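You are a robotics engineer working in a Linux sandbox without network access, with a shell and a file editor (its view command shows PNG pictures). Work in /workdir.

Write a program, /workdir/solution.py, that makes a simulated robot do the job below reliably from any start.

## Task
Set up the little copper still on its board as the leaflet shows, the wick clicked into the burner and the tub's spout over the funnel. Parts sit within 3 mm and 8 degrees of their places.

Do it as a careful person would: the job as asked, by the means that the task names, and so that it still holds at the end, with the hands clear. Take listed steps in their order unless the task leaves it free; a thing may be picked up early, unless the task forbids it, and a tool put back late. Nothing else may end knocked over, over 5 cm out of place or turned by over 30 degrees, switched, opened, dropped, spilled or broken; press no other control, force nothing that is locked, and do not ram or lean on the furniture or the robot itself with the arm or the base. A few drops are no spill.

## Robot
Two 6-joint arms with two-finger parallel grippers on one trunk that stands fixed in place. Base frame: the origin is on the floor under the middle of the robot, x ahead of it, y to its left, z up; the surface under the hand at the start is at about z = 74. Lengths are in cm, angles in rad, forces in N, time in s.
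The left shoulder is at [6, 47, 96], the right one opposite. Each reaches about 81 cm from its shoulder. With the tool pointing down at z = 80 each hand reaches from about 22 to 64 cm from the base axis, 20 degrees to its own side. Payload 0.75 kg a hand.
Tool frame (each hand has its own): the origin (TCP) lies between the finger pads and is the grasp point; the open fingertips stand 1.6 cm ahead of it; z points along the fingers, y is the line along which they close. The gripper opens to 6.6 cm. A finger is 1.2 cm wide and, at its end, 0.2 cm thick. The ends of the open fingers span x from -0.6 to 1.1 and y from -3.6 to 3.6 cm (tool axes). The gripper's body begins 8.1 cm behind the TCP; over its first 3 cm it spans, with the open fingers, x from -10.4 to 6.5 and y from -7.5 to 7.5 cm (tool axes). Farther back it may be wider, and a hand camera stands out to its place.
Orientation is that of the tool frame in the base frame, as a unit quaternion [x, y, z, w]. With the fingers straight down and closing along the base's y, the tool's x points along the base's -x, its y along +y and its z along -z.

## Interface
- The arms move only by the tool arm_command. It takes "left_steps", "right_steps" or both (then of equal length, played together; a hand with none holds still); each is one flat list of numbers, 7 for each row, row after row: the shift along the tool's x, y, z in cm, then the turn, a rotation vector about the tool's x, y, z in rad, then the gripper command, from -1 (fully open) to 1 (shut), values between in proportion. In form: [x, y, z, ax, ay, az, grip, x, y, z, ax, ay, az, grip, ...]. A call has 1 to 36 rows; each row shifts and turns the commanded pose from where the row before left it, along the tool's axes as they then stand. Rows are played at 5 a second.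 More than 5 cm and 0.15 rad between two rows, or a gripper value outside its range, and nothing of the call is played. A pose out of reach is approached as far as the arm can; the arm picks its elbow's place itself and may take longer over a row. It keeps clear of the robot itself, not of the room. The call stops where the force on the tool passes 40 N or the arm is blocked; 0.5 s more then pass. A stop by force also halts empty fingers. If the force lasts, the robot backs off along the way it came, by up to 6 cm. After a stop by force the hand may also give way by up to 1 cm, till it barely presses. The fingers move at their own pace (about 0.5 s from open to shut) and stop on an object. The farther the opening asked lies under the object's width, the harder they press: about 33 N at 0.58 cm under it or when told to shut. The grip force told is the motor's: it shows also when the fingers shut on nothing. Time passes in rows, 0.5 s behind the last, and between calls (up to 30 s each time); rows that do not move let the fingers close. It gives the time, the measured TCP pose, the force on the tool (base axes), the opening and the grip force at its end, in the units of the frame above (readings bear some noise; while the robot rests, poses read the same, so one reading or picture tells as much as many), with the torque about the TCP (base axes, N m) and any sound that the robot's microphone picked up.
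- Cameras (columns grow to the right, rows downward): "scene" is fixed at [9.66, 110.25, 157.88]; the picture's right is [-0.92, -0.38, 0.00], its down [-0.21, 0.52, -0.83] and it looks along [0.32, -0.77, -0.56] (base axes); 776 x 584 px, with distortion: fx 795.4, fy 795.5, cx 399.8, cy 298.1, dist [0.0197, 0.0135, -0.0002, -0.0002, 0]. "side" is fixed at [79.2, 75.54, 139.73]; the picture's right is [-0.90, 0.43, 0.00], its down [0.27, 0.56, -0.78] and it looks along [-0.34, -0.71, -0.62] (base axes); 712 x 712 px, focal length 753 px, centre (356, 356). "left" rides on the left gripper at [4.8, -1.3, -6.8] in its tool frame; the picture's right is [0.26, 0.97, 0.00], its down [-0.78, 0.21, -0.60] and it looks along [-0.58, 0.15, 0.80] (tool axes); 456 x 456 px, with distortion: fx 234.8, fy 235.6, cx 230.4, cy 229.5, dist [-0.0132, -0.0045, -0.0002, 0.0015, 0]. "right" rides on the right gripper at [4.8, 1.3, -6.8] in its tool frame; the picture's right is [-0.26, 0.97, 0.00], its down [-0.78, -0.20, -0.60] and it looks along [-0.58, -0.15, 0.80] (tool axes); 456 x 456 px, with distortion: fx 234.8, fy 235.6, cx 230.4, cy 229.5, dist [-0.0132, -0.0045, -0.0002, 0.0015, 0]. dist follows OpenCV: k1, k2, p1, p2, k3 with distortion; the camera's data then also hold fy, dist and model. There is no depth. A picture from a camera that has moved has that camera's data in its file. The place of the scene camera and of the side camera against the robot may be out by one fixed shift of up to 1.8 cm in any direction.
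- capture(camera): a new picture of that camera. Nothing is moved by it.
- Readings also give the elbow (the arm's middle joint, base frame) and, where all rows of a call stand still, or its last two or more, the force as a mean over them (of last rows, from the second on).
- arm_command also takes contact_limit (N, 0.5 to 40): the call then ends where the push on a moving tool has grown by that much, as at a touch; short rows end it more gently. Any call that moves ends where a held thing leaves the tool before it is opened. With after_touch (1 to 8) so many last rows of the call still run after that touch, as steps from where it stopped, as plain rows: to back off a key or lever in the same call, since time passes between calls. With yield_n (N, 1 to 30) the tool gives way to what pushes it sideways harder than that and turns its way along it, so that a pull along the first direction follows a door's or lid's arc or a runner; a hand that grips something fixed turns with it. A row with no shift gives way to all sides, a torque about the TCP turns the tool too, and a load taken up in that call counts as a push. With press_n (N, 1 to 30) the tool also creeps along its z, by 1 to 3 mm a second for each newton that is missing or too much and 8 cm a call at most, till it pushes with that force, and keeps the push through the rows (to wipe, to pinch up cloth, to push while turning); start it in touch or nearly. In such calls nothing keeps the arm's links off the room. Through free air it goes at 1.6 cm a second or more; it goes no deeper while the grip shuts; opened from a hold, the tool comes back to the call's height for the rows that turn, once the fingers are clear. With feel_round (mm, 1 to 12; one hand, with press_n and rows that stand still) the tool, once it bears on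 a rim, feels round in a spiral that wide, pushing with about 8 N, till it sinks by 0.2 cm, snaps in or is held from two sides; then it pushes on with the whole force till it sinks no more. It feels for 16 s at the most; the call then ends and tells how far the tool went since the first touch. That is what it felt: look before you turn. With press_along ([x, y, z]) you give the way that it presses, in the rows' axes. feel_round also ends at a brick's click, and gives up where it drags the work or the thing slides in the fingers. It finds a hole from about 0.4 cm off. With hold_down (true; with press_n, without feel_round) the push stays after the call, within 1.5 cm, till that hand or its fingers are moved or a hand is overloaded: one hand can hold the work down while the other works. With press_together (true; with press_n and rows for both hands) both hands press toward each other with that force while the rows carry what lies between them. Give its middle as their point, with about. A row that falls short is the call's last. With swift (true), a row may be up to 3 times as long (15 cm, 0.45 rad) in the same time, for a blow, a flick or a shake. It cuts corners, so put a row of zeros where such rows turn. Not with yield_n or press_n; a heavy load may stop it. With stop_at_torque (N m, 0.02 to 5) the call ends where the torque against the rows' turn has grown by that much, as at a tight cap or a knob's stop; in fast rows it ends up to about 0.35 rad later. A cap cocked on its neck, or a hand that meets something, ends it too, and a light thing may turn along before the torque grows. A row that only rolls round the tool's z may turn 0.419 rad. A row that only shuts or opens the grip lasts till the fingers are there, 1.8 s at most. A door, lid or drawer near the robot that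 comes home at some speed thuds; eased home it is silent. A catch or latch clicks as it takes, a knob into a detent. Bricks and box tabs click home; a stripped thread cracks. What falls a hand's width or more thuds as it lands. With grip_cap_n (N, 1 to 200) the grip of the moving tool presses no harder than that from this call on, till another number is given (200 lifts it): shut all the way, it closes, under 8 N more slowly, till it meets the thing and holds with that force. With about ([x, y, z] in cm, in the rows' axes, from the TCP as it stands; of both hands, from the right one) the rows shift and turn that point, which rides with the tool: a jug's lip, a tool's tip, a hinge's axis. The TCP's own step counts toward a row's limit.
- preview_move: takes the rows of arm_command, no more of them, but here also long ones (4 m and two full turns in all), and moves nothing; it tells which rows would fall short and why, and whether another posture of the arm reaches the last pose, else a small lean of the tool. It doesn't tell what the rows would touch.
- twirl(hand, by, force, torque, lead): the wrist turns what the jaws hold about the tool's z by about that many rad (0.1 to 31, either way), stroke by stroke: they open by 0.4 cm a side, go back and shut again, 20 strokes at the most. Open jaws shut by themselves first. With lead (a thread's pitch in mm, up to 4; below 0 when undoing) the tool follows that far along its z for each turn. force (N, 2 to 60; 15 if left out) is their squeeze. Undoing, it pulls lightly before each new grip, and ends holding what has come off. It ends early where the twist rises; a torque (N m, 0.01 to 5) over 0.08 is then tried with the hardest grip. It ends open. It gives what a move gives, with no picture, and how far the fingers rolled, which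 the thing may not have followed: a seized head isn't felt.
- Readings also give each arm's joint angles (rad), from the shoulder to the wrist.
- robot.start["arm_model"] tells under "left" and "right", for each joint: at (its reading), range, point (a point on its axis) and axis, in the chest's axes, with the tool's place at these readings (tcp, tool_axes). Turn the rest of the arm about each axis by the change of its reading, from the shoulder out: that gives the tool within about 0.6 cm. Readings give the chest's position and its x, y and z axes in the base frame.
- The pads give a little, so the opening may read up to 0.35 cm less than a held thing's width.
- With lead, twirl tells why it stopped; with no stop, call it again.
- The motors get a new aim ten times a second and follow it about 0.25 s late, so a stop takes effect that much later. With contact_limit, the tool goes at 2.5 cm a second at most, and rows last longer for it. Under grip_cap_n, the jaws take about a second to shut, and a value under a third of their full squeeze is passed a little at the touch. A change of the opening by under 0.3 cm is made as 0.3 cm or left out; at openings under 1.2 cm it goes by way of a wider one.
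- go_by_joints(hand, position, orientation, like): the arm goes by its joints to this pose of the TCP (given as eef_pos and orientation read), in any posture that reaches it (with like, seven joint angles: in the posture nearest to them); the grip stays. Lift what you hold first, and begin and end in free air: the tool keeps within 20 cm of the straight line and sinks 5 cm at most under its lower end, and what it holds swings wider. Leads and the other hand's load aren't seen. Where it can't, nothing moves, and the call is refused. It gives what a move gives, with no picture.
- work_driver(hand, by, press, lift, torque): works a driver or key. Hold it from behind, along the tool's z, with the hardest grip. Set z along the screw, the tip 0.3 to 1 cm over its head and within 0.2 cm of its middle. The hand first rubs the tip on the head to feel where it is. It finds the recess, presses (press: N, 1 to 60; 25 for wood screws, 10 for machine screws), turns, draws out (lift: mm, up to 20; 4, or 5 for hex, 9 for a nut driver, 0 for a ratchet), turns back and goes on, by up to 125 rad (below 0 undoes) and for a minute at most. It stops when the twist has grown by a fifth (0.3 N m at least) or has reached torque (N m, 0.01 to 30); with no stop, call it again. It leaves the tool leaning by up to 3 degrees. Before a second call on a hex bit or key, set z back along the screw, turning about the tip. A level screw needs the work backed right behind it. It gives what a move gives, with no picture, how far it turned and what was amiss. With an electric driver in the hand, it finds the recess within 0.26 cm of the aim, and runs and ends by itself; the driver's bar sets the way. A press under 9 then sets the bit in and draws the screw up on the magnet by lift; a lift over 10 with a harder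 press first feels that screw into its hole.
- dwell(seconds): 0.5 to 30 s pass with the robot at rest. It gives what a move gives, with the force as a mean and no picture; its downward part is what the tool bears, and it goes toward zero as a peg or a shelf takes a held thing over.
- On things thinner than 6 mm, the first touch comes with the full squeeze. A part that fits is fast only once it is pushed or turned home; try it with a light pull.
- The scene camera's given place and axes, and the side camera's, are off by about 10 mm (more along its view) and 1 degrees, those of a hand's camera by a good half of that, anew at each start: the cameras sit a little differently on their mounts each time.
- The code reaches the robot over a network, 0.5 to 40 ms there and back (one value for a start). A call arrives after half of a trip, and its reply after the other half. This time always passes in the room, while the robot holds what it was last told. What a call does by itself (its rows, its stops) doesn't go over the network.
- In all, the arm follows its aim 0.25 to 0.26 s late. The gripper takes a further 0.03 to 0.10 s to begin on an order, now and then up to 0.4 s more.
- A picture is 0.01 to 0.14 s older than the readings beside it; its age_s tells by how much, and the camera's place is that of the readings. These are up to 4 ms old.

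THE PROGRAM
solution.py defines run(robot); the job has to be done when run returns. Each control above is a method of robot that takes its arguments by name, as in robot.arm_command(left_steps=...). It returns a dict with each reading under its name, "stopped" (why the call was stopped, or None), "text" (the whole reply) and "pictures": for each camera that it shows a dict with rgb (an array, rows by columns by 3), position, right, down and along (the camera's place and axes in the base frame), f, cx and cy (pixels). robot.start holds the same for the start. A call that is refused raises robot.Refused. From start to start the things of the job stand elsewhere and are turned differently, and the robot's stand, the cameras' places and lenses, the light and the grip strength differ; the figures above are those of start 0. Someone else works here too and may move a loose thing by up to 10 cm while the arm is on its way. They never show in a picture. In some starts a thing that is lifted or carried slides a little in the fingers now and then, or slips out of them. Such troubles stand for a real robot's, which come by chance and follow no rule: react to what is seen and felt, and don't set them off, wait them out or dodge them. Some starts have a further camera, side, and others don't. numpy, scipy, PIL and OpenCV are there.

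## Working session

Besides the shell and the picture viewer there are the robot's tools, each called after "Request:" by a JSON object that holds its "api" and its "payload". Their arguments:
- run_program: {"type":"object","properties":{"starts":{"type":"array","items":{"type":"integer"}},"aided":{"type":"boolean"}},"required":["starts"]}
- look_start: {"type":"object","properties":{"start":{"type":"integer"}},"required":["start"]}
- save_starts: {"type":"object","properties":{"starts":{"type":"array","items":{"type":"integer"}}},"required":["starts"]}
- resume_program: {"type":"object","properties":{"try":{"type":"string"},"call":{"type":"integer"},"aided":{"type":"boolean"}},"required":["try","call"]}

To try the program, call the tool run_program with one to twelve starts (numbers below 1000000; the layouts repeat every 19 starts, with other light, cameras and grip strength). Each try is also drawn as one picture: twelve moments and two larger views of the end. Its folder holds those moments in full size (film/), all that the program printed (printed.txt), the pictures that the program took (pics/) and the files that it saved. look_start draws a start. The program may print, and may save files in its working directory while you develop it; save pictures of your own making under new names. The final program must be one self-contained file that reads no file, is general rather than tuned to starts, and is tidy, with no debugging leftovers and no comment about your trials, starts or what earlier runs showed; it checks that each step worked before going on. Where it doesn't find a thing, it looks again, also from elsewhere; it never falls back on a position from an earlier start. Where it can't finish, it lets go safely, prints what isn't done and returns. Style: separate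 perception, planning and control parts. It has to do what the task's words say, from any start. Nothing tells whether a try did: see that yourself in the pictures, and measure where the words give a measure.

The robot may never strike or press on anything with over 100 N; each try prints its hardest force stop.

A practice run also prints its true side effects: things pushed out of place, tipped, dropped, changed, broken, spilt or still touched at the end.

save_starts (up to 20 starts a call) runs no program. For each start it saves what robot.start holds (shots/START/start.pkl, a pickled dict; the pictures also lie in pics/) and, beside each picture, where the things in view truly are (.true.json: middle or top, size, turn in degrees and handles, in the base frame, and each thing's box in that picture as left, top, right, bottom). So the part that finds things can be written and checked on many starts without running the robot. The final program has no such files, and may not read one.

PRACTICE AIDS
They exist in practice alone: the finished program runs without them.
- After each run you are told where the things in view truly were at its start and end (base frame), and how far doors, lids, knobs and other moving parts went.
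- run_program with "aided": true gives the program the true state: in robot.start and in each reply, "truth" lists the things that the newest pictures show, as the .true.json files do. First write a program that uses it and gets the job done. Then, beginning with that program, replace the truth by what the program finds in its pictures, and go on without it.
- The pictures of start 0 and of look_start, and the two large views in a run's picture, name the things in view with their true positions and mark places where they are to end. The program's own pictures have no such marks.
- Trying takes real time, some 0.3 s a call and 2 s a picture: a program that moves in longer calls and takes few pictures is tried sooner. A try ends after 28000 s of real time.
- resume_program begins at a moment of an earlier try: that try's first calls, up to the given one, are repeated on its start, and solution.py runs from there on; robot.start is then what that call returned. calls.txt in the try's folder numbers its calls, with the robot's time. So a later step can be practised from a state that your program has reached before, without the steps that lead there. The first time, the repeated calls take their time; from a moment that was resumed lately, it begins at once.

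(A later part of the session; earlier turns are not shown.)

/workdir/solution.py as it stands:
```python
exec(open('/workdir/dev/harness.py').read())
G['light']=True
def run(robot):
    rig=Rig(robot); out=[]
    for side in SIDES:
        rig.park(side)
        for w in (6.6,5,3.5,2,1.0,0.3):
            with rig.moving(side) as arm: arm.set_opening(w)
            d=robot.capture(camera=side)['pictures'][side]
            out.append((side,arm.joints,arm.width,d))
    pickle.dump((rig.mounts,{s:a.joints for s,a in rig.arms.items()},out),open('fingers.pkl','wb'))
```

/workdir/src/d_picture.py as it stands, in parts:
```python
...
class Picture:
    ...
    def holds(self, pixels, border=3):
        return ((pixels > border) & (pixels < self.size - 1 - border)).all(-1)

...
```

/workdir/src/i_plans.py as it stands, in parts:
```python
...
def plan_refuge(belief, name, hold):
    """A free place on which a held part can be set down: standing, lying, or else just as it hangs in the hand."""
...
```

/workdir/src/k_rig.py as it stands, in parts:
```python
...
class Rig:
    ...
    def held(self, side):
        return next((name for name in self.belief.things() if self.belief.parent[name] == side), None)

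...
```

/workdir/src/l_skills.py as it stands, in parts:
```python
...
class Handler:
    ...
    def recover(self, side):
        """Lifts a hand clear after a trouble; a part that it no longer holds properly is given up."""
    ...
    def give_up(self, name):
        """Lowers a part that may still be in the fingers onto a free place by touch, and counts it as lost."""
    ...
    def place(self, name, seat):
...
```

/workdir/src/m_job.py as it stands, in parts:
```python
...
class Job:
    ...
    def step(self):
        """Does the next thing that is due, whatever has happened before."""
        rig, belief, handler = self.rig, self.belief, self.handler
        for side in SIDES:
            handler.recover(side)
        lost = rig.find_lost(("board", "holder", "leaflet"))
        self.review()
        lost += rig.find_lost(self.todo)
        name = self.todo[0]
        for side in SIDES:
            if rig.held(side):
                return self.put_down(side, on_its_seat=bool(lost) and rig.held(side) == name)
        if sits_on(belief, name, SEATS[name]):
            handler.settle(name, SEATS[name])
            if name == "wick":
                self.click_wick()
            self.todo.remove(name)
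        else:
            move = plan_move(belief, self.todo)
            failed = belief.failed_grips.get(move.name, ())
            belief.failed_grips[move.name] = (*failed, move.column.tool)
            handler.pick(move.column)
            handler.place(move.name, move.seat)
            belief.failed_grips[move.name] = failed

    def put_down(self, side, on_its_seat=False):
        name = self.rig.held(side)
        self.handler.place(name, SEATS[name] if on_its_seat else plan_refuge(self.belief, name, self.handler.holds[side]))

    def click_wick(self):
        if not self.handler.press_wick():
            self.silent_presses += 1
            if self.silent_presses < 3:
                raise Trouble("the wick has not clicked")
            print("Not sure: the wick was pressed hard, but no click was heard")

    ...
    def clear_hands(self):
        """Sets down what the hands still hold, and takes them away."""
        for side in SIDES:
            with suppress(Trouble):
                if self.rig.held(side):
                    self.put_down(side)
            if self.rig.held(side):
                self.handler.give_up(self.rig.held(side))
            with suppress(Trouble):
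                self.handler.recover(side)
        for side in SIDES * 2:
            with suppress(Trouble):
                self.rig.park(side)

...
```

```bash
cd /workdir; cat src/c_parts.py; cat dev/harness.py dev/build.sh dev/all.sh
```

```text
# =====================================================================================
# The kit: shapes (origin under the middle, z up), how each part is held, and where it goes
# =====================================================================================

TABLE = 74.0
TABLE_SPAN = np.array([(29.0, -52.0), (88.0, 62.0)])

# Clusters of redness, blueness and brightness against the table: three means, then three spreads.
PAINTS = {
    "table": [(0.01, 0.0, -0.03, 0.03, 0.02, 0.12), (0.04, 0.01, -0.2, 0.04, 0.03, 0.25)],
    "brass": [(0.49, -0.58, -0.7, 0.12, 0.15, 0.3), (0.39, -0.42, 0.06, 0.04, 0.08, 0.23)],
    "copper": [(0.55, -0.2, -0.11, 0.11, 0.09, 0.41), (0.71, -0.28, -0.19, 0.05, 0.05, 0.21),
               (0.87, -0.4, -0.82, 0.24, 0.11, 0.27)],
    "glass": [(0.02, 0.33, -0.48, 0.09, 0.13, 0.26)],
    "iron": [(0.16, 0.09, -0.73, 0.04, 0.04, 0.31)],
    "oak": [(0.4, -0.17, 0.11, 0.04, 0.04, 0.23)],
    "walnut": [(0.47, -0.02, -0.2, 0.04, 0.04, 0.16)],
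    "steel": [(0.18, 0.13, 0.3, 0.04, 0.04, 0.25)],
    "white": [(0.18, 0.16, 0.75, 0.04, 0.04, 0.17)],
    "paper": [(0.31, 0.06, 0.2, 0.09, 0.05, 0.32), (0.17, 0.16, 0.77, 0.03, 0.04, 0.17)],
    "robot": [(0.19, 0.16, -0.62, 0.03, 0.03, 0.35)],
}

SHAPES = {
    "board": [block((-14.96, -6.47, 0.31), (14.96, 6.47, 1.28), "walnut"),
              ring(4.6, 4.83, 1.4, 2.1, "brass", -8), ring(2.52, 2.75, 1.4, 2.1, "brass", -8),
              ring(2.2, 2.43, 1.4, 2.1, "brass", 11.5),
              Lathe([(0, 1.4), (0.78, 1.4), (0.78, 2.74), (0.6, 3.02), (0, 3.02)], "brass", pose((4, 0, 0)))],
    "holder": [block((-17.35, -2.6, 0), (17.35, 2.6, 0.7), "oak"),
               ring(0.62, 1.21, 0.7, 5.08, "oak", -2.95), ring(0.62, 1.21, 0.7, 2.17, "oak", 9.05),
               ring(0.38, 1.21, 0.7, 2.94, "oak", -8.95),
               ring(0.64, 1.21, 0.7, 2.12, "oak", -14.8), ring(0.64, 1.21, 0.7, 2.12, "oak", 14.8)],
    "leaflet": [block((-21, 0, 0), (21, 0.5, 29.7), "paper", pose((0, 0, 0.2), rot_about(0, -27 * DEG))),
                Convex(grid((-21, 21), (-3, -0.7), (-0.1, 0)), "table")],
    "burner": [Lathe([(0, 0), (2.32, 0), (2.32, 2.16), (1.92, 2.57), (0.75, 2.57), (0.68, 2.46), (0.68, 1.47), (0, 1.47)],
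                     "brass")],
    "wick": [Lathe([(0, 0), (0.58, 0), (0.58, 0.83), (1, 0.83), (1, 1.76), (0, 1.76)], "steel"),
             Lathe([(0, 1.76), (0.29, 1.76), (0.29, 2.6), (0, 2.6)], "steel")],
    "trivet": [ring(4.02, 4.42, 0, 1.16, "iron"), ring(4.02, 4.42, 5.0, 6.09, "iron")]
    + [block((4.09, -0.78, 1.16), (4.33, 0.78, 5.0), "iron", pose(rotation=rot_z(turn * DEG)))
       for turn in (45, 135, 225, 315)],
    "boiler": [Lathe([(0, 0), (3.88, 0), (3.88, 0.55), (4.66, 0.55), (5.42, 2.47), (5.28, 4.79), (4.06, 6.53),
                      (2.66, 7.31), (2.66, 8.83), (2.41, 8.83), (2.41, 7.16), (2.07, 7.16), (2.07, 6.74), (4, 5),
                      (4, 1), (0, 1)], "copper")],
    "sieve": [Lathe([(0, 0), (2.24, 0), (2.24, 0.12), (0.29, 0.12), (0.29, 1.91), (0.77, 1.91), (0.77, 2.88),
                     (0.61, 3.06), (0, 3.06)], "steel")],
    "helmet": [Lathe([(0, 0), (2.12, 0), (2.12, 0.87), (2.71, 0.87), (2.92, 2.89), (2.05, 4.45), (0.95, 5.32), (0, 5.32)],
                     "copper"),
               Lathe([(0.62, 5.32), (0.94, 5.32), (0.94, 6.62), (0.77, 6.62), (0.62, 6.45)], "brass")],
    "flask": [Lathe([(0, 0), (2, 0), (2, 3.58), (0.98, 4.41), (0.98, 5.6), (0.7, 5.6), (0.7, 4.41), (0, 4.41)],
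                    "glass")],
    "funnel": [Lathe([(0, 0), (0.56, 0), (0.56, 1.02), (1.07, 1.02), (1.07, 1.35), (1.9, 2.15), (1.9, 3.05),
                      (1.67, 3.05), (1.67, 2.05), (0, 1.02)], "steel")],
    "pillar": [Lathe([(0, 0), (2.41, 0), (2.41, 1.3), (1.69, 1.7), (1.69, 6.5), (2.6, 7.21), (2.6, 7.8),
                      (1.4, 7.8), (1.4, 8.29), (1.2, 8.52), (0, 8.52)], "oak")],
    "tub": [Lathe([(0, 0), (3.57, 0), (3.57, 6.54), (3.64, 6.54), (3.64, 6.79), (3.57, 6.79), (3.57, 7.83), (3.35, 7.83),
                   (3.35, 1.08), (0, 1.08)], "copper")]
    + tube([(3.5, 2.07), (7.1, 1.65), (7.5, 1.36), (7.5, 0.62)], 0.3, "brass"),
    "coil": [Lathe([(0, 0), (3.2, 0), (3.2, 0.26), (0, 0.26)], "copper"),
             Lathe([(2.1, 0.26), (2.89, 0.26), (2.89, 5.7), (2.1, 5.7)], "copper", rims=False),
             Lathe([(0, 6.59), (0.95, 6.59), (0.95, 8.37), (0.75, 8.37), (0.62, 8.21), (0.62, 7), (0, 7)], "brass")],
    "pipe": tube([(-6, 4.45), (-6, 6.08), (-5.87, 6.68), (-5.14, 6.97), (5.24, 5.57), (5.96, 4.76), (6, 3.81),
                  (6, 1.53)], 0.52, "copper")
    + [Lathe([(0, 6.54), (0.69, 6.54), (0.69, 9.07), (0.49, 9.07), (0.49, 7.4), (0, 7.4)], "brass", pose((-2.4, 0, 0)))]
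    + [Lathe([(0, 0), (0.5, 0), (0.5, 1.22), (0.94, 1.22), (0.94, 1.55), (0, 1.55)], "brass", pose(foot))
       for foot in ((-6, 0, 2.9), (6, 0, 0))],
    "thermometer": [Lathe([(0, 0), (0.27, 0), (0.27, 2.36), (1.86, 2.36), (1.86, 3.16), (1.76, 3.38), (0, 3.38)], "steel"),
                    Lathe([(0, 3.38), (1.6, 3.38), (1.6, 3.4), (0, 3.4)], "white", rims=False, flanks=False)],
}


@dataclass(frozen=True)
class Hold:
    """The fingers close on a band of this radius; their tips stay above height tip and reach past the contact.

    skews lists the angles at which they may close across the band, and lean is the hand's best slant.
    """
    radius: float
    tip: float
    reach: float
    wall: float = 0.0
    x: float = 0.0
    force: float = 200.0
    lean: float = 0.4
    skews: tuple = (0,)

    @property
    def width(self):
        return self.wall or 2 * self.radius

    @property
    def approach_opening(self):
        return min(OPEN, self.width + (1.4 if self.wall else 2.0))

    @property
    def release_opening(self):
        return min(OPEN, self.width + 1.2)


@dataclass(frozen=True, eq=False)
class Seat:
    """A part ends at this pose on its base (None is the table), after sliding in by depth.

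    It is let go at the height early over that pose.
    """
    base: str | None
    place: np.ndarray
    depth: float = 0.0
    early: float = 0.0


HOLDS = {
    "burner": Hold(2.3, 0.85, 0.55),
    "wick": Hold(1.0, 0.9, 0.35),
    "trivet": Hold(4.21, 4.9, 0.65, wall=0.38),
    "boiler": Hold(2.64, 7.4, 0.55),
    "sieve": Hold(0.74, 1.9, 0.5),
    "helmet": Hold(0.94, 5.45, 0.45),
    "flask": Hold(2.0, 2.1, 0.7, force=15.0),
    "funnel": Hold(1.9, 1.9, 0.5),
    "pillar": Hold(2.6, 6.7, 0.6),
    "tub": Hold(3.43, 6.3, 1.0, wall=0.29, lean=0.3),
    "coil": Hold(0.92, 7.05, 0.55),
    "pipe": Hold(0.69, 7.6, 0.6, x=-2.4),
    "thermometer": Hold(1.9, 2.1, 0.5),
}
WICK_ASTRIDE = Hold(0.5, 1.87, 0.0, lean=0.1)
WICK_ANYHOW = Hold(1.15, 0.75, 0.35, skews=tuple(np.array([0, 25, -25, 50, -50, 70, -70, 90]) * DEG))

# In the leaflet's order.
SEATS = {
    "burner": Seat("board", pose((-8, 0, 1.4)), 0.6),
    "wick": Seat("burner", pose((0, 0, 1.77)), 0.83, early=0.35),
    "trivet": Seat("board", pose((-8, 0, 1.4)), 0.6),
    "boiler": Seat("trivet", pose((0, 0, 5.6)), 0.6),
    "sieve": Seat("boiler", pose((0, 0, 7.3)), 1.5),
    "helmet": Seat("boiler", pose((0, 0, 8.0)), 0.8),
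    "flask": Seat("board", pose((11.5, 0, 1.4)), 0.6),
    "funnel": Seat("flask", pose((0, 0, 4.6)), 1.0),
    "pillar": Seat("board", pose((4, 0, 1.4)), 1.6),
    "tub": Seat("pillar", pose((0, 0, 7.8)), 0.7),
    "coil": Seat("tub", pose((0, 0, 1.12)), 6.68),
    "pipe": Seat("coil", pose((-6, 0, 7.21)), 1.19),
    "thermometer": Seat("pipe", pose((-2.4, 0, 7.4)), 1.7),
}

# Parts whose turn about their upright axis matters, parts that settle on their foot when they are let go aslant,
# and parts that may wait in the holder.
KEYED = ("tub", "pipe")
ROCKS_UPRIGHT = ("burner", "trivet", "boiler", "sieve", "helmet", "flask", "tub", "coil")
IN_HOLDER = {"pipe": pose((3.05, 0, 0.95)), "thermometer": pose((-8.95, 0, 1.3))}
THERMOMETER_POST = Seat("holder", IN_HOLDER["thermometer"], 1.64)

# The pipe can also wait askew, its short leg in the holder's tall post and its long leg on the table.
PIPE_ASKEW = [Seat("holder", pose((-2.95, 0, 5.1), rot_z(turn * DEG) @ rot_y(4.6 * DEG)) @ pose((6, 0, -4.12)), 1.19)
              for turn in (*range(30, 160, 15), *range(-30, -160, -15))]

# =====================================================================================
# The robot: its hands' shapes and its arms' linkage
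# =====================================================================================

SIDES = ("left", "right")
OPEN = 6.6
PLATFORM = [block((-30, -70, 60), (20.5, 70, 83.5), "robot")]


def finger_shape(sign):
    """One finger in the tool frame, with the gripper shut."""
    corner = {name: np.multiply(point, (1, sign, 1)) for name, point in dict(
        front=(0.69, 0, 1.6), back=(-0.31, 0, 1.6), front_out=(0.7, 0.14, 1.6), back_out=(-0.31, 0.15, 1.6),
        knee=(1.74, 0.54, -3.75), knee_out=(1.75, 2.58, -3.79), heel=(-2.66, 0.64, -5.21),
        heel_out=(-2.66, 2.54, -5.21), window=(0.05, 0.19, -0.17), window_front=(0.91, 0.55, -4.26),
        window_back=(-1.76, 0.65, -5.51)).items()}
    lines = [("front", "back"), ("back", "heel"), ("front_out", "knee_out"), ("front", "knee"),
             ("window", "window_front"), ("window", "window_back")]
    root = [(x, sign * y, z) for y in (0.75, 2.9)
            for x, z in ((1.85, -3.85), (2.9, -5.1), (2.65, -8.2), (-2.05, -8.2), (-2.75, -6.2), (-2.66, -5.21))]
    blade = [point for name, point in corner.items() if not name.startswith("window")]
    return [Convex(blade, "robot", [(corner[a], corner[b]) for a, b in lines]), Convex(root, "robot")]


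def palm_shape(camera_y):
    """The rail, the camera, the box on the far side and the motor."""
    return [block((-2.6, -7.5, -11.3), (2.6, 7.5, -8.1), "robot"),
            block((2.6, camera_y - 1.3, -10.6), (6.5, camera_y + 1.3, -8.1), "robot"),
            block((-10.6, -2.6, -15), (-2.6, 2.6, -9.5), "robot"),
            block((-3, -3.5, -22), (3, 3.5, -11.3), "robot")]


FINGERS = {sign: finger_shape(sign) for sign in (1, -1)}
PALMS = {"left": palm_shape(-1.3), "right": palm_shape(1.3)}
LIMB = [Lathe([(0, -2), (4, -2), (4, 32), (0, 32)], "robot")]


def tool_axes(bearing, pitch):
    """Fingers pointing down, then swung up by pitch toward the bearing; they close along a level line."""
    return rot_z(bearing) @ rot_y(np.pi - np.asarray(pitch))


@dataclass(frozen=True)
class Linkage:
    """One arm: the pose of its shoulder, and what is to be added to its six joints' readings."""
    sign: int
    base: np.ndarray
    offsets: np.ndarray

    UPPER, BEND, FORE, HAND = np.hypot(30, 5.955), np.arctan2(5.955, 30), 30.0, 19.98
    LOW = np.array([-1.75, -1.815, 0.55, -3.054, 0.25, -3.054])
    HIGH = np.array([1.75, 1.221, 3.0, 3.054, 2.199, 3.054])
    EASED = np.array([0, 0, 0.17, 0, 0.13, 0])

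    @classmethod
    def nominal(cls, side):
        sign = -1 if side == "left" else 1
        return cls(sign, pose((6, -47 * sign, 96)), np.zeros(6))

    def frames(self, joints):
        """For each row of joints: the six joints' frames, each after its own turn."""
        q = np.moveaxis(joints + self.offsets, -1, 0)
        waist = self.base @ pose(rotation=rot_z(self.sign * q[0]))
        upper = waist @ pose(rotation=rot_y(q[1] + self.BEND))
        fore = upper @ pose(self.UPPER * UP, rot_y(q[2] - self.BEND))
        roll = fore @ pose(self.FORE * UP, rot_z(self.sign * q[3]))
        bend = roll @ pose(rotation=rot_y(q[4]))
        return waist, upper, fore, roll, bend, bend @ pose(self.HAND * UP, rot_z(self.sign * q[5]))

    def tool(self, joints):
        return self.frames(joints)[-1]

    def twists(self, joints):
        """The tool's twist for a turn of each joint, as columns."""
        frames = np.array(self.frames(joints))
        axes = frames[np.arange(6), :3, [2, 1, 1, 2, 1, 2]] * np.array([self.sign, 1, 1] + [self.sign, 1, self.sign])[:, None]
        return np.c_[np.cross(frames[:, :3, 3], axes), axes].T

    def solve(self, tools):
        """The joints for these tool poses; the wrist always bends the same way."""
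        local = inverse(self.base) @ tools
        wrist = local[..., :3, 3] - self.HAND * local[..., :3, 2]
        bearing, level = heading(wrist), np.hypot(wrist[..., 0], wrist[..., 1])
        cosine = (level ** 2 + wrist[..., 2] ** 2 - self.UPPER ** 2 - self.FORE ** 2) / (2 * self.UPPER * self.FORE)
        elbow = np.arccos(np.clip(cosine, -1, 1))
        upper = np.arctan2(level, wrist[..., 2]) - np.arctan2(np.sin(elbow), self.UPPER / self.FORE + np.cos(elbow))
        rest = np.swapaxes(rot_z(bearing) @ rot_y(upper + elbow), -1, -2) @ local[..., :3, :3]
        joints = np.stack([self.sign * bearing, upper - self.BEND, elbow + self.BEND,
                           self.sign * heading(rest[..., 2]), np.arccos(np.clip(rest[..., 2, 2], -1, 1)),
                           self.sign * np.arctan2(rest[..., 2, 1], -rest[..., 2, 0])], -1)
        return wrap(joints - self.offsets)

    def room(self, joints, eased=False):
        """How far the joints stay from their limits; elbow and wrist are kept from stretching out, less so if eased."""
        return np.minimum(joints - self.LOW + eased * self.EASED, self.HIGH - joints).min(-1)
import os
os.environ['OMP_NUM_THREADS']='1'; os.environ['OPENBLAS_NUM_THREADS']='1'
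exec(open('/workdir/dev/util.py').read())
import traceback,functools
cv2.setNumThreads(1)
np.set_printoptions(precision=2,suppress=True,linewidth=200)
LOGF=None; G=dict(n=0,t=0.,truth={},t0=time.time(),depth=0,pic=0)
def log(*a):
    global LOGF
    if LOGF is None: LOGF=open('log.txt','w'); os.makedirs('looks',exist_ok=True)
    print('%6.1f c%d'%(G['t'],G['n']),' '*G['depth'],*a,file=LOGF,flush=True)
class Spy:
    def __init__(s,r): s.r=r; s.start=r.start; s.Refused=r.Refused
    def __getattr__(s,k):
        f=getattr(s.r,k)
        def g(**kw):
            out=f(**kw); G['n']+=1; G['t']=out.get('time_s',G['t'])
            if k=='capture' and out.get('truth'): G['truth']=truth_poses(out['truth'])
            if out.get('stopped') or 'sound' in out.get('text','').lower() or 'heard' in out.get('text','').lower(): log('REPLY',k,out.get('stopped'),[l for l in out['text'].split('\n') if 'sound' in l.lower() or 'heard' in l.lower()])
            G['last']=out if k!='capture' else G.get('last')
            return out
        return g
def short(a):
    if isinstance(a,Column): return '%s col(%s %s lean%d b%d rise%.1f)'%(a.site.name,a.side,a.tool[:3,3],angle_between(-a.tool[:3,2],UP)/DEG,heading(-a.tool[:3,0])/DEG,a.site.rise)
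    if isinstance(a,Seat): return 'seat(%s %s)'%(a.base,a.place[:3,3] if a.base is None else '')
    if isinstance(a,np.ndarray): return str(a) if a.size<=6 else '..'
    if isinstance(a,list) and a and not isinstance(a[0],str): return '..'
    if isinstance(a,float): return '%.2f'%a
    return str(a)[:60]
def trace(cls,*names):
    for n in names:
        def mk(f,n):
            def g(s,*a,**k):
                log(n,*map(short,a)); G['depth']+=1
                try: return f(s,*a,**k)
                except Trouble as e: log('TROUBLE in',n,e); raise
                finally: G['depth']-=1
            return g
        if hasattr(cls,n): setattr(cls,n,mk(getattr(cls,n),n))
trace(Handler,'pick','place','insert','release','press_wick','give_up'); trace(Rig,'park','survey','find_again','take_view','still_there'); trace(Job,'inspect')
_track=track
def track(B,pics,watched):
    G['pic']+=1; i=G['pic']; B0=B.branch(); sc=_track(B,pics,watched)
    pickle.dump(({k:v for k,v in B0.__dict__.items() if k!='shape'}|dict(shape=list(B0.shape)),[(pic.side,pic.arms,dict(rgb=cv2.imencode('.png',pic.rgb)[1],f=pic.focal[0],fy=pic.focal[1],cx=pic.centre[0],cy=pic.centre[1],dist=pic.dist,position=pic.told[:3,3],right=pic.told[:3,0],down=pic.told[:3,1],along=pic.told[:3,2])) for pic in pics],watched,B.value,B.parent,G['truth']),open('looks/%03d.pkl'%i,'wb')) if not G.get('light') else None
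    w=watched[0] if watched else None; extra=''
    if w in SEATS and B.parent.get(w) in SIDES:
        extra='inhand %s'%difference(B.value[w],B0.value[w])[:3]
    elif w in B.value: extra='moved %s'%difference(B.pose(w),B0.pose(w))[:3]
    log('L%d %s %s=%d'%(i,''.join(p.side[0] for p in pics),w,100*sc.get(w,-.01)),extra,'|',' '.join('%s%d'%(n[:3],100*v) for n,v in sc.items() if n!=w),'w%.2f'%pics[-1].arms[pics[-1].side][1])
    return sc
for _n in ('steer','lower'):
    def mk(f,n):
        def g(s,name,seat,sides,goal,**k):
            f(s,name,seat,sides,goal,**k); side=s.belief.parent[name]; T=G['truth']; tr=''
            if name in T and seat.base in T and name not in('pipe','wick'): tr='true %s'%(apply(T[seat.base],seat.place[:3,3])-T[name][:3,3]+goal)
            log(n,'h%.2f lack %s tilt %s doubt %.2f'%(goal[2],s.lacking(name,seat,goal),(seat_error(s.belief,name,seat)[3:]/DEG).round(1),s.belief.doubt(name,seat.base)),tr,'F',np.array(s.rig.arms[side].reply[side+'_contact_force']).round())
        return g
    setattr(Handler,_n,mk(getattr(Handler,_n),_n))
_open=Handler.set_opening
def so(s,side,o,*a):
    _open(s,side,o,*a); log('opening %.2f -> %.2f'%(o,s.rig.arms[side].width))
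Handler.set_opening=so
_settle=Handler.settle
def se(s,name,seat): log('settle',name,seat_error(s.belief,name,seat)*[1,1,1,57,57,57]); return _settle(s,name,seat)
Handler.settle=se
_ft=find_things
def find_things(B,pics,names,**k):
    t=time.process_time(); m=_ft(B,pics,names,**k)
    log('found',list(names),len(pics),{n:(round(float(v),2),B.pose(n)[:3,3].round(1).tolist(),int(angle_between(B.pose(n)[:3,2],UP)/DEG),int(heading(B.pose(n)[:3,0 if upright(B.pose(n)) else 2])/DEG)) for n,v in m.items()},'%.1fs'%(time.process_time()-t)); return m
def dump_state(job):
    B=job.belief; r=job.rig
    S=dict(B={k:v for k,v in B.__dict__.items() if k!='shape'}|dict(shape=list(B.shape)),mounts=r.mounts,holds={s:h.__dict__ for s,h in job.handler.holds.items()},doubted=r.doubted,job={k:v for k,v in job.__dict__.items() if k not in('rig','belief','handler','take_stock','step')},
        arms={s:{k:v for k,v in a.__dict__.items() if k not in('robot','reply','linkage')} for s,a in r.arms.items()})
    pickle.dump(S,open('state_%d.pkl'%G['n'],'wb')); log('STATE',G['n'],job.todo[:1])
_step=Job.step
def step_(s): dump_state(s); return _step(s)
Job.step=step_
def resumed(robot,path):
    S=pickle.load(open('/workdir/runs/'+path,'rb')); G['n']=int(path.split('_')[-1][:-4])
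    class Quiet:
        start=dict(robot.start); Refused=robot.Refused
    job=Job.__new__(Job); job.__dict__.update(S['job']); rig=job.rig=Rig.__new__(Rig); B=job.belief=rig.belief=Belief(); B.__dict__=S['B']
    B.shape={n:SHAPES[n] if n in SHAPES else FINGERS[n[1]] for n in B.shape}
    rig.robot,rig.mounts,rig.doubted,rig.searches,rig.arms=robot,S['mounts'],S['doubted'],1,{}
    for s,d in S['arms'].items():
        a=rig.arms[s]=Arm.__new__(Arm); a.aim_known=True; a.__dict__.update(d); a.robot,a.linkage,a.reply=robot,Linkage.nominal(s),{s+'_contact_force':[0,0,0]}
    job.handler=Handler(rig); job.handler.holds={s:Hold(**h) for s,h in S['holds'].items()}
    _d=dump_state
    return job
def guarded(f):
    def run(robot):
        try: f(Spy(robot))
        except Exception: log(traceback.format_exc()); print(traceback.format_exc()[-300:])
        log('END real %.0f cpu %.0f'%(time.time()-G['t0'],time.process_time()))
    return run
_send=Arm.send; SENDS=[]
def send_(s,rows,**k):
    _send(s,rows,**k); r=s.reply
    SENDS.append((s.side,s.aim_joints,s.joints,np.array(r[s.side+'_contact_force']),np.array(r[s.side+'_ft_torque'])))
    if not G.get('light'): pickle.dump(SENDS,open('sends.pkl','wb'))
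Arm.send=send_
_slide=Arm.slide
def slide_(s,shift,**k):
    _slide(s,shift,**k)
    if shift[2]==-0.34: log('push',s.reply[s.side+'_contact_force'],s.reply[s.side+'_eef_pos'])
Arm.slide=slide_
_look=Rig.look; SEEN={}
def look_(s,*a):
    r=_look(s,*a); SEEN.update(G['truth']); pickle.dump(SEEN,open('truth.pkl','wb')); return r
Rig.look=look_
# bash dev/build.sh : the self-contained solution.py ; bash dev/build.sh dev : the logging stub
cd /workdir
if [ "$1" = dev ]; then cat > solution.py <<'F'
exec(open('/workdir/dev/harness.py').read())
@guarded
def run(robot):
    job=Job(robot); job.MOST_TROUBLES=8
    job.run()
F
else python - <<'F'
import glob
parts=[open(f).read().strip('\n') for f in sorted(glob.glob('/workdir/src/*.py'))]
open('/workdir/solution.py','w').write('\n\n\n'.join(parts)+'\n')
F
fi
export OMP_NUM_THREADS=1; (python $1 ${2:-99} 0 1 2 3 4 5 6 7 8 9 > /tmp/a.txt 2>&1 &  python $1 ${2:-99} 10 11 12 13 14 15 16 17 18 > /tmp/b.txt 2>&1; wait); cat /tmp/a.txt /tmp/b.txt
```

```bash
cd /workdir; kill -- -$(cat /tmp/bash_jobs.1000/be8852134ee9/pid) 2>/dev/null; cat dev/ed.py; python - <<'F'
import re
p='src/m_job.py'; s=open(p).read()
a='''            if rig.held(side):
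                return self.put_down(side, on_its_seat=bool(lost) and rig.held(side) == name)
'''
b='''            if rig.held(side):
                return handler.place(name, SEATS[name]) if lost and rig.held(side) == name else self.put_down(side)
'''
assert a in s; s=s.replace(a,b)
a=s[s.index('    def put_down(self, side, on_its_seat'):s.index('    def click_wick')]
b='''    def put_down(self, side):
        """Sets a held part down on a free place; failing that, it is lowered by touch."""
        name = self.rig.held(side)
        try:
            self.handler.place(name, plan_refuge(self.belief, name, self.handler.holds[side]))
        except Trouble:
            if self.rig.held(side):
                self.handler.give_up(name)
            raise

'''
s=s.replace(a,b)
a='''            if self.rig.held(side):
                self.handler.give_up(self.rig.held(side))
            with suppress(Trouble):
                self.handler.recover(side)
'''
b='''            with suppress(Trouble):
                self.handler.recover(side)
'''
assert a in s; s=s.replace(a,b)
open(p,'w').write(s)
F
cat src/a_geometry.py src/e_belief.py src/f_tracker.py
```

```text
def sub(p,*pairs):
    p='/workdir/'+p; s=open(p).read()
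    for a,b in zip(pairs[::2],pairs[1::2]):
        assert a in s,(p,a)
        s=s.replace(a,b)
    open(p,'w').write(s)
def between(p,a,b,new):
    p='/workdir/'+p; s=open(p).read(); i=s.index(a); j=s.index(b,i) if b else len(s)
    open(p,'w').write(s[:i]+new+s[j:])
from contextlib import contextmanager, suppress
from copy import copy
from dataclasses import dataclass, replace
from functools import cache, cached_property
from itertools import combinations, islice, product, takewhile

import cv2
import numpy as np
from scipy.sparse.csgraph import dijkstra
from scipy.spatial import ConvexHull, cKDTree
from scipy.spatial.transform import Rotation


class Trouble(Exception):
    """A step did not work."""


class NoWay(Trouble):
    """There is no free route."""


# =====================================================================================
# Geometry (cm, rad; a pose is a 4 x 4 matrix, a twist is [shift, turn] about the origin)
# =====================================================================================

UP = np.array([0.0, 0.0, 1.0])
DEG = np.pi / 180


def unit(v):
    v = np.asarray(v, float)
    return v / (np.linalg.norm(v, axis=-1, keepdims=True) + 1e-12)


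def wrap(angle):
    return (angle + np.pi) % (2 * np.pi) - np.pi


def rot_about(axis, angle):
    """Turns about x, y or z (axis 0, 1 or 2), one for each angle."""
    i, j = (axis + 1) % 3, (axis + 2) % 3
    result = np.zeros(np.shape(angle) + (3, 3))
    result[..., axis, axis] = 1
    result[..., i, i] = result[..., j, j] = np.cos(angle)
    result[..., j, i] = np.sin(angle)
    result[..., i, j] = -result[..., j, i]
    return result


def rot_y(angle):
    return rot_about(1, angle)


def rot_z(angle):
    return rot_about(2, angle)


def skew(v):
    return np.array([[0, -v[2], v[1]], [v[2], 0, -v[0]], [-v[1], v[0], 0]])


def rot_exp(v):
    return Rotation.from_rotvec(v).as_matrix()


def rot_log(rotation):
    return Rotation.from_matrix(rotation).as_rotvec()


def rot_onto(axis, start=UP):
    """The shortest turn that takes the direction start to the direction axis."""
    axis, start = unit(axis), unit(start)
    cross = np.cross(start, axis)
    if np.linalg.norm(cross) < 1e-9:
        return np.eye(3) if axis @ start > 0 else rot_y(np.pi)
    return rot_exp(unit(cross) * np.arctan2(np.linalg.norm(cross), axis @ start))


def pose(position=(0, 0, 0), rotation=np.eye(3)):
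    result = np.zeros(np.broadcast_shapes(np.shape(position)[:-1], np.shape(rotation)[:-2]) + (4, 4))
    result[..., :3, :3], result[..., :3, 3], result[..., 3, 3] = rotation, position, 1
    return result


def inverse(a):
    return np.linalg.inv(a)


def apply(a, points):
    """Points given in frame a, as seen from outside; many poses give many sets of points."""
    return np.asarray(points, float) @ np.swapaxes(a[..., :3, :3], -1, -2) + (a[:3, 3] if a.ndim == 2 else a[..., None, :3, 3])


def shifted(a, shift):
    return pose(a[..., :3, 3] + shift, a[..., :3, :3])


def nudged(a, step):
    """The pose a, shifted by step[:3] and turned about its own origin by step[3:]."""
    return pose(a[..., :3, 3] + step[..., :3], rot_exp(step[..., 3:]) @ a[..., :3, :3])


def difference(a, b):
    """The step that nudges pose b to pose a."""
    return np.r_[a[:3, 3] - b[:3, 3], rot_log(a[:3, :3] @ b[:3, :3].T)]


def adjoint(origin, axes=None):
    """Maps a step about origin, given in these axes, to a twist."""
    axes = np.eye(3) if axes is None else axes
    result = np.zeros((6, 6))
    result[:3, :3] = result[3:, 3:] = axes
    result[:3, 3:] = skew(origin) @ axes
    return result


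def upright(place):
    return place[2, 2] > 0.97


def heading(v):
    return np.arctan2(v[..., 1], v[..., 0])


def angle_between(a, b):
    return np.arccos(np.clip((unit(a) * unit(b)).sum(-1), -1, 1))


def grid(*axes):
    return np.stack(np.meshgrid(*axes, indexing="ij"), -1).reshape(-1, len(axes))


def thinned(points, spacing):
    """Some of the points, no two of them nearer than spacing (one number, or one for each point)."""
    near = cKDTree(points).query_ball_point(points, spacing)
    keep = np.ones(len(points), bool)
    for index, others in enumerate(near):
        if keep[index]:
            keep[[other for other in others if other > index]] = False
    return points[keep]

# =====================================================================================
# Perception: one Kalman filter for the arms' true shape, the cameras' mounts and the things' poses
# =====================================================================================


class Belief:
    """A tree of frames: things ride on the table (None), on a hand (its side's name) or on another thing."""

    SHOULDER = (0.6, 0.6, 0.5, 0.006, 0.006, 0.006)
    OFFSETS = (0.008, 0.01, 0.012, 0.03, 0.03, 0.03)
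    SLACK = np.array([1.5, 2.5, 2.5, 3.5, 3.5, 3.5]) * 1e-3
    MOUNT = (0.5, 0.5, 0.6, 0.009, 0.009, 0.009)

    def __init__(self):
        self.value, self.parent, self.block, self.shape = {}, {}, {}, {}
        self.joints, self.failed_grips = {}, {}
        self.cov = np.zeros((0, 0))

    def branch(self):
        """A copy to try something on."""
        other = copy(self)
        other.__dict__ = {key: item.copy() for key, item in self.__dict__.items()}
        return other

    def adopt(self, other):
        self.__dict__ = other.__dict__

    def put(self, name, value, spread, parent=None):
        """Sets a frame anew; spread is its uncertainty along and about its own axes."""
        if name not in self.block:
            self.block[name] = slice(len(self.cov), len(self.cov) + 6)
            self.cov = np.pad(self.cov, (0, 6))
        self.value[name], self.parent[name] = value, parent
        self.cov[self.block[name]] = self.cov[:, self.block[name]] = 0
        self.loosen(name, spread)

    def loosen(self, name, spread, axes=np.eye(6)):
        self.cov[self.block[name], self.block[name]] += (axes * np.square(spread)) @ axes.T

    def add_arm(self, side, joints, mount):
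        self.joints[side] = joints
        self.put((side, "shoulder"), Linkage.nominal(side).base, self.SHOULDER)
        self.put((side, "offsets"), np.zeros(6), self.OFFSETS)
        self.put((side, "slack"), np.zeros(6), self.SLACK)
        self.put((side, "camera"), mount, self.MOUNT, side)

    def shake(self, name, spread):
        """Adds uncertainty along and about the base's axes."""
        self.loosen(name, spread, np.kron(np.eye(2), self.pose(name)[:3, :3].T))

    def add_thing(self, name, place, spread=np.zeros(6), parent=None):
        self.put(name, inverse(self.pose(parent)) @ place, np.zeros(6), parent)
        self.shape[name] = SHAPES[name]
        self.shake(name, spread)

    def move_arm(self, side, joints, width):
        """The joints' slack changes the more, the farther they turn."""
        kept = np.exp(-np.abs(joints - self.joints[side]) / 0.25)
        block = self.block[side, "slack"]
        self.value[side, "slack"] = self.value[side, "slack"] * kept
        self.cov[block] *= kept[:, None]
        self.cov[:, block] *= kept
        self.loosen((side, "slack"), self.SLACK * np.sqrt(1 - kept ** 2))
        self.joints[side] = joints
        for sign, shape in FINGERS.items():
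            self.put((side, sign), pose((0, sign * width / 2, 0)), (0, 0.02, 0, 0, 0, 0), side)
            self.shape[side, sign] = shape

    def recall(self, picture):
        """Puts the arms as they stood for this picture."""
        for side, (joints, width) in picture.arms.items():
            self.move_arm(side, joints, width)

    def forget(self, name):
        self.shape.pop(name, None)

    def hand_over(self, name, parent):
        """Lets a thing ride on another frame from now on."""
        place, block = self.pose(name), self.block[name]
        change = np.eye(len(self.cov))
        change[block] = inverse(adjoint(place[:3, 3], place[:3, :3])) @ (self.slopes(name) - self.slopes(parent))
        self.cov = change @ self.cov @ change.T
        self.value[name], self.parent[name] = inverse(self.pose(parent)) @ place, parent

    def linkage(self, side):
        return replace(Linkage.nominal(side), base=self.value[side, "shoulder"],
                       offsets=self.value[side, "offsets"] + self.value[side, "slack"])

    def pose(self, name):
        if name in SIDES:
            return self.linkage(name).tool(self.joints[name])
        return pose() if name is None else self.pose(self.parent[name]) @ self.value[name]

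    def chain(self, name):
        """A frame, the one that it rides on, and so on."""
        return [] if name is None else [name] + self.chain(self.parent.get(name))

    def root(self, name):
        """The hand that carries a thing, or else the thing on the table that does."""
        return self.chain(name)[-1]

    def things(self):
        return [name for name in self.shape if name in SHAPES]

    def bodies(self):
        """Everything that can hide something or be in the way, as shapes with poses."""
        bodies = {name: (shape, self.pose(name)) for name, shape in self.shape.items()}
        for side in SIDES:
            frames = self.linkage(side).frames(self.joints[side])
            bodies.update({(side, "upper"): (LIMB, frames[1]), (side, "fore"): (LIMB, frames[2]),
                           (side, "palm"): (PALMS[side], frames[5])})
        return bodies

    def slopes(self, name):
        """How a frame's twist follows from a change of the filter's state."""
        if name is None:
            return np.zeros((6, len(self.cov)))
        if name in SIDES:
            result = self.slopes((name, "shoulder"))
            for part in ("offsets", "slack"):
                result[:, self.block[name, part]] = self.linkage(name).twists(self.joints[name])
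            return result
        result, place = self.slopes(self.parent[name]), self.pose(name)
        result[:, self.block[name]] = adjoint(place[:3, 3], place[:3, :3])
        return result

    def relative(self, name, other):
        """How a frame's step against another frame follows from a change of the state."""
        return inverse(adjoint(self.pose(name)[:3, 3])) @ (self.slopes(name) - self.slopes(other))

    def doubt(self, name, other):
        """The standard deviation of a frame's origin against another frame, in its worst direction."""
        slopes = self.relative(name, other)[:3]
        return np.sqrt(np.linalg.eigvalsh(slopes @ self.cov @ slopes.T)[-1])

    def learn(self, slopes, noise, weights, pull):
        """Takes in a measurement of slopes @ state + noise, given in information form."""
        reach = self.cov @ slopes.T
        gain = reach @ inverse(np.eye(len(slopes)) + weights @ (slopes @ reach + noise))
        self.cov = self.cov - gain @ weights @ reach.T
        self.cov = (self.cov + self.cov.T) / 2
        state = gain @ pull
        for name, value in self.value.items():
            step = state[self.block[name]]
            self.value[name] = value + step if value.ndim == 1 else value @ nudged(pose(), step)


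class Fit:
    """Lays the edges of some bodies onto a picture's, as far as the belief's doubts allow.

    scores tells how well each body that shows fits, with the tub's spout as an entry of its own,
    and counts tells on how many points that rests.
    """

    NOISE = np.array([0.015, 0.015, 0.015, 0.002, 0.002, 0.002, 0.3])
    FEWEST = 12

    def __init__(self, belief, picture, names):
        self.belief, self.picture = belief, picture
        camera = (picture.side, "camera")
        self.view = belief.pose(camera)
        self.bodies = {name: body for name, body in belief.bodies().items() if name != (picture.side, "palm")}
        self.names, self.scores, self.counts = list(names), {}, {}
        self.outline = self._outline(np.zeros(7 * len(names)))
        if len(self.outline.pixels) < self.FEWEST:
            return
        self.slopes = np.vstack([np.pad(belief.relative(name, camera), ((0, 1), (0, 0))) for name in names])
        self.noise = np.diag(np.tile(self.NOISE ** 2, len(names)))
        self.spread = self.slopes @ belief.cov @ self.slopes.T + self.noise
        self.steps = self._search()
        for blur in (2.2, 1.4, 0.9):
            self._refine(blur)
        points = {name: (self.outline.body == index) & self.outline.contour for index, name in enumerate(names)}
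        if "tub" in points:
            points["spout"] = points["tub"] & (self.outline.solid > 0)
        for name, own in points.items():
            if own.sum() >= (8 if name == "spout" else self.FEWEST):
                self.scores[name], self.counts[name] = self.weight[own].mean() / 0.8, own.sum()

    def _outline(self, steps):
        moved = {name: (self.bodies[name][0], nudged(self.bodies[name][1], step[:6]))
                 for name, step in zip(self.names, steps.reshape(-1, 7))}
        return Outline(self.picture, self.view, {**self.bodies, **moved}, self.names)

    def _search(self):
        """Tries many likely steps, then ever finer changes of the best ones."""
        outline, dice = self.outline, np.random.default_rng(0)
        values, vectors = np.linalg.eigh(self.spread)
        root = vectors * np.sqrt(np.maximum(values, 0))
        _, sizes, axes = np.linalg.svd(outline.rates @ root / np.sqrt(len(outline.rates)), full_matrices=False)
        if sizes[0] < 1.0:
            return np.zeros(len(root))
        root, sizes = root @ axes[sizes > 0.5].T, sizes[sizes > 0.5]
        some = dice.permutation(len(outline.pixels))[:250]
        moves = (outline.moves[some] @ root).reshape(-1, len(sizes)).T
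        trials = 1.3 * dice.normal(size=(2000, len(sizes)))
        for radius in np.geomspace(np.clip(sizes[0] / 3, 1.5, 6), 0.8, 7):
            pixels = outline.pixels[some] + (trials @ moves).reshape(len(trials), -1, 2)
            nearness = self.picture.edge_nearness(pixels, outline.normals[some], radius).mean(1)
            best = trials[np.argsort(0.5 * (trials ** 2).sum(1) - 70 * nearness)[:50]]
            trials = np.repeat(best, 12, axis=0)
            trials = np.r_[best, trials + np.minimum(0.7 * radius / sizes, 0.6) * dice.normal(size=trials.shape)]
        return root @ best[0]

    def _refine(self, blur):
        self.outline = self._outline(self.steps)
        where, worth = self.outline.candidates(round(2.5 * blur + 1))
        drawn = self.outline.rates @ (self.steps * np.tile([1, 1, 1, 1, 1, 1, 0], len(self.names)))
        for _ in range(4):
            target, self.weight = soft_match(where, worth, self.outline.rates @ self.steps - drawn, blur)
            self.target = target + drawn
            weights, pull = self._information(self.weight / blur ** 2)
            self.steps = self.spread @ np.linalg.solve(np.eye(len(pull)) + weights @ self.spread, pull)

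    def _information(self, weight):
        weighted = self.outline.rates.T * weight
        return weighted @ self.outline.rates, weighted @ self.target

    def commit(self, least=0.6):
        """Teaches the belief what the bodies show that fit well enough."""
        good = [index for index, name in enumerate(self.names) if self.scores.get(name, 0) >= least]
        if good:
            self.belief.learn(self.slopes, self.noise, *self._information(self.weight * np.isin(self.outline.body, good)))


SURE = 0.7
JOLT = np.array([1, 1, 1, 0.25, 0.25, 0.25])


def jolt(belief, name, size):
    """Allows for a thing having moved by about size; what it rests on keeps it from sinking."""
    slant, freedom = abs(belief.pose(name)[2, 2]), np.ones(6)
    if belief.parent[name] in SHAPES:
        freedom = (1, 1, 0.15, 0.5, 0.5, 1)
    elif belief.parent[name] is None and not 0.04 < slant < 0.998:
        freedom = (1, 1, 0, 0, 0, 0.4 if slant > 0.5 else 2)
    belief.shake(name, size * JOLT * freedom)


def fit_in_turn(belief, pictures, names):
    """Teaches the belief what each of the pictures shows of a group of things."""
    fits = []
    for picture in pictures:
        fits.append(Fit(belief, picture, names))
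        fits[-1].commit(SURE)
    return fits


def agreement(fits, name):
    """A thing's mean score over the pictures that show it; 1 if none does."""
    shown = [(fit.scores[name], min(fit.counts[name], 80)) for fit in fits if name in fit.scores]
    return np.average(np.array(shown)[:, 0], weights=np.array(shown)[:, 1]) if shown else 1.0


def track(belief, pictures, watched):
    """Follows the things near the cameras, group by group; returns the best score of each that shows.

    The watched things come last, and are also sought farther from where they are believed to be.
    """
    groups, scores = {}, {}
    for name in belief.things():
        if name != "leaflet" and any(np.linalg.norm(belief.pose(name)[:3, 3] - picture.told[:3, 3]) < 42 for picture in pictures):
            groups.setdefault(belief.root(name), []).append(name)
    for names in sorted(groups.values(), key=lambda names: (any(name in watched for name in names), -len(names))):
        best = fit_in_turn(belief.branch(), pictures, names)
        for name, size in product([name for name in names if name in watched], (0.25, 0.9)):
            to_beat = max(agreement(best, name) + 0.07 + 0.05 * size, SURE)
            if to_beat < 0.96:
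                trial = belief.branch()
                jolt(trial, name, size)
                fits = fit_in_turn(trial, [fit.picture for fit in sorted(best, key=lambda fit: -fit.counts.get(name, 0))], names)
                if agreement(fits, name) > to_beat and any(name in fit.scores for fit in fits):
                    best = fits
        belief.adopt(best[0].belief)
        for fit in best:
            scores.update({name: max(score, scores.get(name, 0)) for name, score in fit.scores.items()})
    return scores


def calibrate(belief, pictures):
    """Learns from the fingers in a hand's pictures how its camera sits; returns how well they fit in the end."""
    camera, fingers = (pictures[0].side, "camera"), [(pictures[0].side, sign) for sign in FINGERS]

    def attempt(shift):
        trial, marks = belief.branch(), []
        trial.value[camera] = shifted(belief.value[camera], shift)
        for picture in pictures:
            trial.recall(picture)
            fit = Fit(trial, picture, fingers)
            marks.append(min(fit.scores.get(finger, 0) for finger in fingers))
            if marks[-1] > SURE:
                fit.commit()
        return np.mean(marks), trial

    best = (0.0, belief)
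    for shift in sorted(grid(*[np.linspace(-1.5, 1.5, 5)] * 3), key=np.linalg.norm)[:117]:
        best = max(best, attempt(shift), key=lambda pair: pair[0])
        if best[0] > 0.9:
            break
    again = attempt(best[1].value[camera][:3, 3] - belief.value[camera][:3, 3])
    mark, trial = again if again[0] > best[0] - 0.02 else best
    belief.adopt(trial)
    return mark
```

```bash
cd /workdir; cat dev/t7.py; timeout 550 bash dev/all.sh dev/t7.py | cut -c1-260
```

```text
exec(open('/workdir/dev/util.py').read())
import json
def world(k):
    st=pickle.load(open(f'/workdir/shots/{k}/start.pkl','rb')); T=pickle.load(open('/workdir/dev/layouts.pkl','rb'))[k]
    B=Belief()
    for h in SIDES:
        q=Linkage.nominal(h).solve(pose((30,-38*Linkage.nominal(h).sign,103),tool_axes(0,.1)))
        B.add_arm(h,q,inverse(Linkage.nominal(h).tool(jr(st,h)))@Picture(h,st['pictures'][h]).told); B.move_arm(h,q,6.6)
    for n,p in T.items(): B.add_thing(n,p,np.zeros(6))
    return B,T
if __name__=='__main__':
  for k in map(int,sys.argv[2:]):
    B,T=world(k); t0=time.time(); line=''; todo=[n for n in SEATS]
    while len(todo)>13-int(sys.argv[1]) and todo:
        n=todo[0]
        try: m=plan_move(B,todo)
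        except Trouble as e:
            line+=' %s XX'%n[:3]; B.add_thing(n,seat_pose(B,SEATS[n]),np.zeros(6)); todo.pop(0); continue
        n=m.name; h=m.column.side; g=seat_pose(B,m.seat); B.joints[h]=m.column.postures(B)[-1]; B.hand_over(n,h)
        try: c=plan_drop(B,n,m.column.site.hold,m.seat)
        except Trouble: line+=' DROPFAIL'; c=m.column
        line+=' %s %s%d'%(n[:3],h[0],round(angle_between(-c.tool[:3,2],UP)/DEG))
        if m.seat is SEATS[n]:
            todo.pop(0); P=c.postures(B); B.joints[h]=P[0]; tg=g[:3,3]+m.seat.depth*UP; o=other_side(h)
            q=plan_view(B,o,tg,[n,m.seat.base],P,c.tool[:3,2]-c.tool[:3,0])
            if q is None: line+='(-)'
            else:
                d=tg-(B.linkage(o).tool(q)@B.value[o,'camera'])[:3,3]
                line+='(%d)'%(np.linalg.norm(d))
        else: line+='->%d,%d'%tuple(g[:2,3])+('/%d'%(heading(m.seat.place[:3,0])/DEG) if n=='pipe' else '')+('/s%d'%(np.arcsin((inverse(B.value[n]))[2,1])/DEG) if n=='wick' else '')
        B.add_thing(n,g,np.zeros(6))
    print(k,line,round(time.time()-t0),flush=True)
0  sie l44->58,54 bur l20(24) wic l0->40,40/s0 wic l60(21) tri l20(29) boi l20(24) sie l20(24) hel l20(23) fla r36(31) fun r20(28) pil r36(30) tub r44(26) coi r44(22) pip l36(22) the l36(24) 21
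1  the r44->38,-10 bur l10(27) wic l12->28,20/s90 wic l60(24) tri l20(31) boi l20(27) sie l20(24) hel l20(24) fla r20(27) fun r10(26) pil r20(29) tub r28(25) coi r28(23) pip l28(20) the l36(22) 25
2  the l44->30,7 bur l20(24) wic l15->30,24/s-25 wic l60(30) tri l20(29) boi l20(24) sie l20(20) hel l20(24) fla r20(30) fun r20(25) pil r28(27) tub r36(25) coi r36(22) pip l28(21) the l28(22) 22
3  bur l36(27) wic l46->36,8/s-25 wic l15->36,14/s0 wic l60(23) tri l28(25) boi l36(22) sie l36(24) hel l36(24) fla r44(22) fun r20->36,8 fun l20(29) pil r52(26) tub r36(29) coi r44(22) pip l15->34,10/135 pip r44(22) the l44(24) 42
4  bur l20(29) wic l0->34,26/s0 wic l60(25) tri l20(22) boi l20(24) sie l28(24) hel l20(21) fla r20(27) fun r36(28) pil r28(27) tub r36(28) coi r44(21) pip l36(22) the l36(23) 17
5  bur l20(25) wic r0->38,-8/s0 wic r60(19) tri l20(30) boi l20(24) sie l20(21) hel l28(22) fla r20(28) fun r20(27) pil r20(30) tub r28(26) coi r36(23) pip l36(22) the l36(22) 23
6  bur l36(25) wic l15->28,20/s0 wic l52(26) tri l36(25) boi l36(22) sie l36(24) hel l44(20) fla r44(21) fun r44(20) pil r36(24) tub r36(25) coi l36(22) pip r36(22) the l44(24) 16
7  bur l20(27) wic l60(22) tri l20(27) boi l20(24) sie l28(22) hel l20(24) fla r10(27) fun r10(23) pil r20(30) tub r28(28) coi r28(24) pip l36(21) the l36(22) 11
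8  bur l20(28) wic l44(22) tri l10(30) boi l20(27) sie l10(23) hel l20(24) fla r20(28) fun r10(23) pil r20(29) tub r36(28) coi r28(22) pip l28(21) the l28(22) 10
9  bur l20(24) wic l60(22) tri l20(31) boi l20(24) sie l20(24) hel l28(25) fla r10(27) fun r10(23) pil r28(27) tub r28(27) coi r20(24) pip l36(22) the l36(24) 10
10  bur l10(28) wic l60(22) tri l20(29) boi l20(24) sie l20(22) hel l20(21) fla r20(29) fun r20(24) pil r36(27) tub r44(26) coi r44(24) pip l28(23) the l28(24) 16
11  hel l28->58,48 bur l10(24) wic l60(29) tri l20(27) boi l20(24) sie l20(24) hel l20(23) fla r28(31) fun r28(25) pil r44(24) tub r20->28,-20 tub r44(23) coi l28(22) pip l20(21) the l20(24) 15
12  bur l36(25) pip l15->33,17/135 wic l0->36,8/s-70 wic l60(20) tri l28(27) boi l36(22) sie l36(24) hel l36(22) fla r20->38,-10 fla l28(27) fun r10->38,-10 fun l28(28) pil r52(21) tub r36->56,-26 tub r44(28) coi l44(23) pip l44(25) the l44(22) 57
13  the l44->58,54 bur l20(27) wic l15->42,50/s0 wic l52(23) tri l20(30) boi l20(24) sie l20(21) hel l28(22) fla r20(29) fun r20(25) pil r28(30) tub r44(26) coi r44(21) pip l28(21) the l28(21) 15
14  bur l10(24) wic l15->36,54/s0 wic l60(22) tri l10(29) boi l20(24) sie l20(24) hel l20(21) fla r28(30) fun r36(26) pil r36(27) tub r44(22) coi r44(22) pip l20(22) the l20(25) 19
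15  bur l10(25) wic l0->42,36/s0 wic l60(25) tri l10(29) boi l20(24) sie l20(24) hel l20(24) fla r28(30) fun l36(26) pil r44(29) tub r20->34,-18 tub l44(25) coi r52(23) pip l20(21) the l20(20) 18
16  bur l44(24) boi l20->54,40 wic l30->46,30/s0 wic l60(25) tri l44(27) boi l44(23) sie l44(22) hel l52(22) fla r10->28,-2 fla l20(24) fun l52(24) pil r20->28,-2 pil l20(24) tub r36->28,-10 tub l36(24) coi r20->28,-2 coi l28(21) pip l15->39,14/150 pip l44(23)
17  bur l20(29) wic l30->44,30/s-49 wic l60(28) tri l10(29) boi l20(24) sie l28(21) hel l20(24) fla r20(31) fun r20(25) pil r36(27) tub r44(21) coi r44(22) pip l28(21) the l20(24) 28
18  bur l20(29) wic l0->40,30/s0 wic l60(24) tri l20(29) boi l20(24) sie l10(24) hel l28(21) fla r28(27) fun r28(27) pil r44(27) tub r20->46,-20 tub r44(22) coi r52(21) pip l28(21) the l20(25) 18
```

```bash
cd /workdir; bash dev/build.sh dev; cat solution.py; df -h /workdir | tail -1; du -sh runs
```

```text
exec(open('/workdir/dev/harness.py').read())
@guarded
def run(robot):
    job=Job(robot); job.MOST_TROUBLES=8
    job.run()
/dev/vda        252G  7.7G   74G  10% /
5.6G	runs
```

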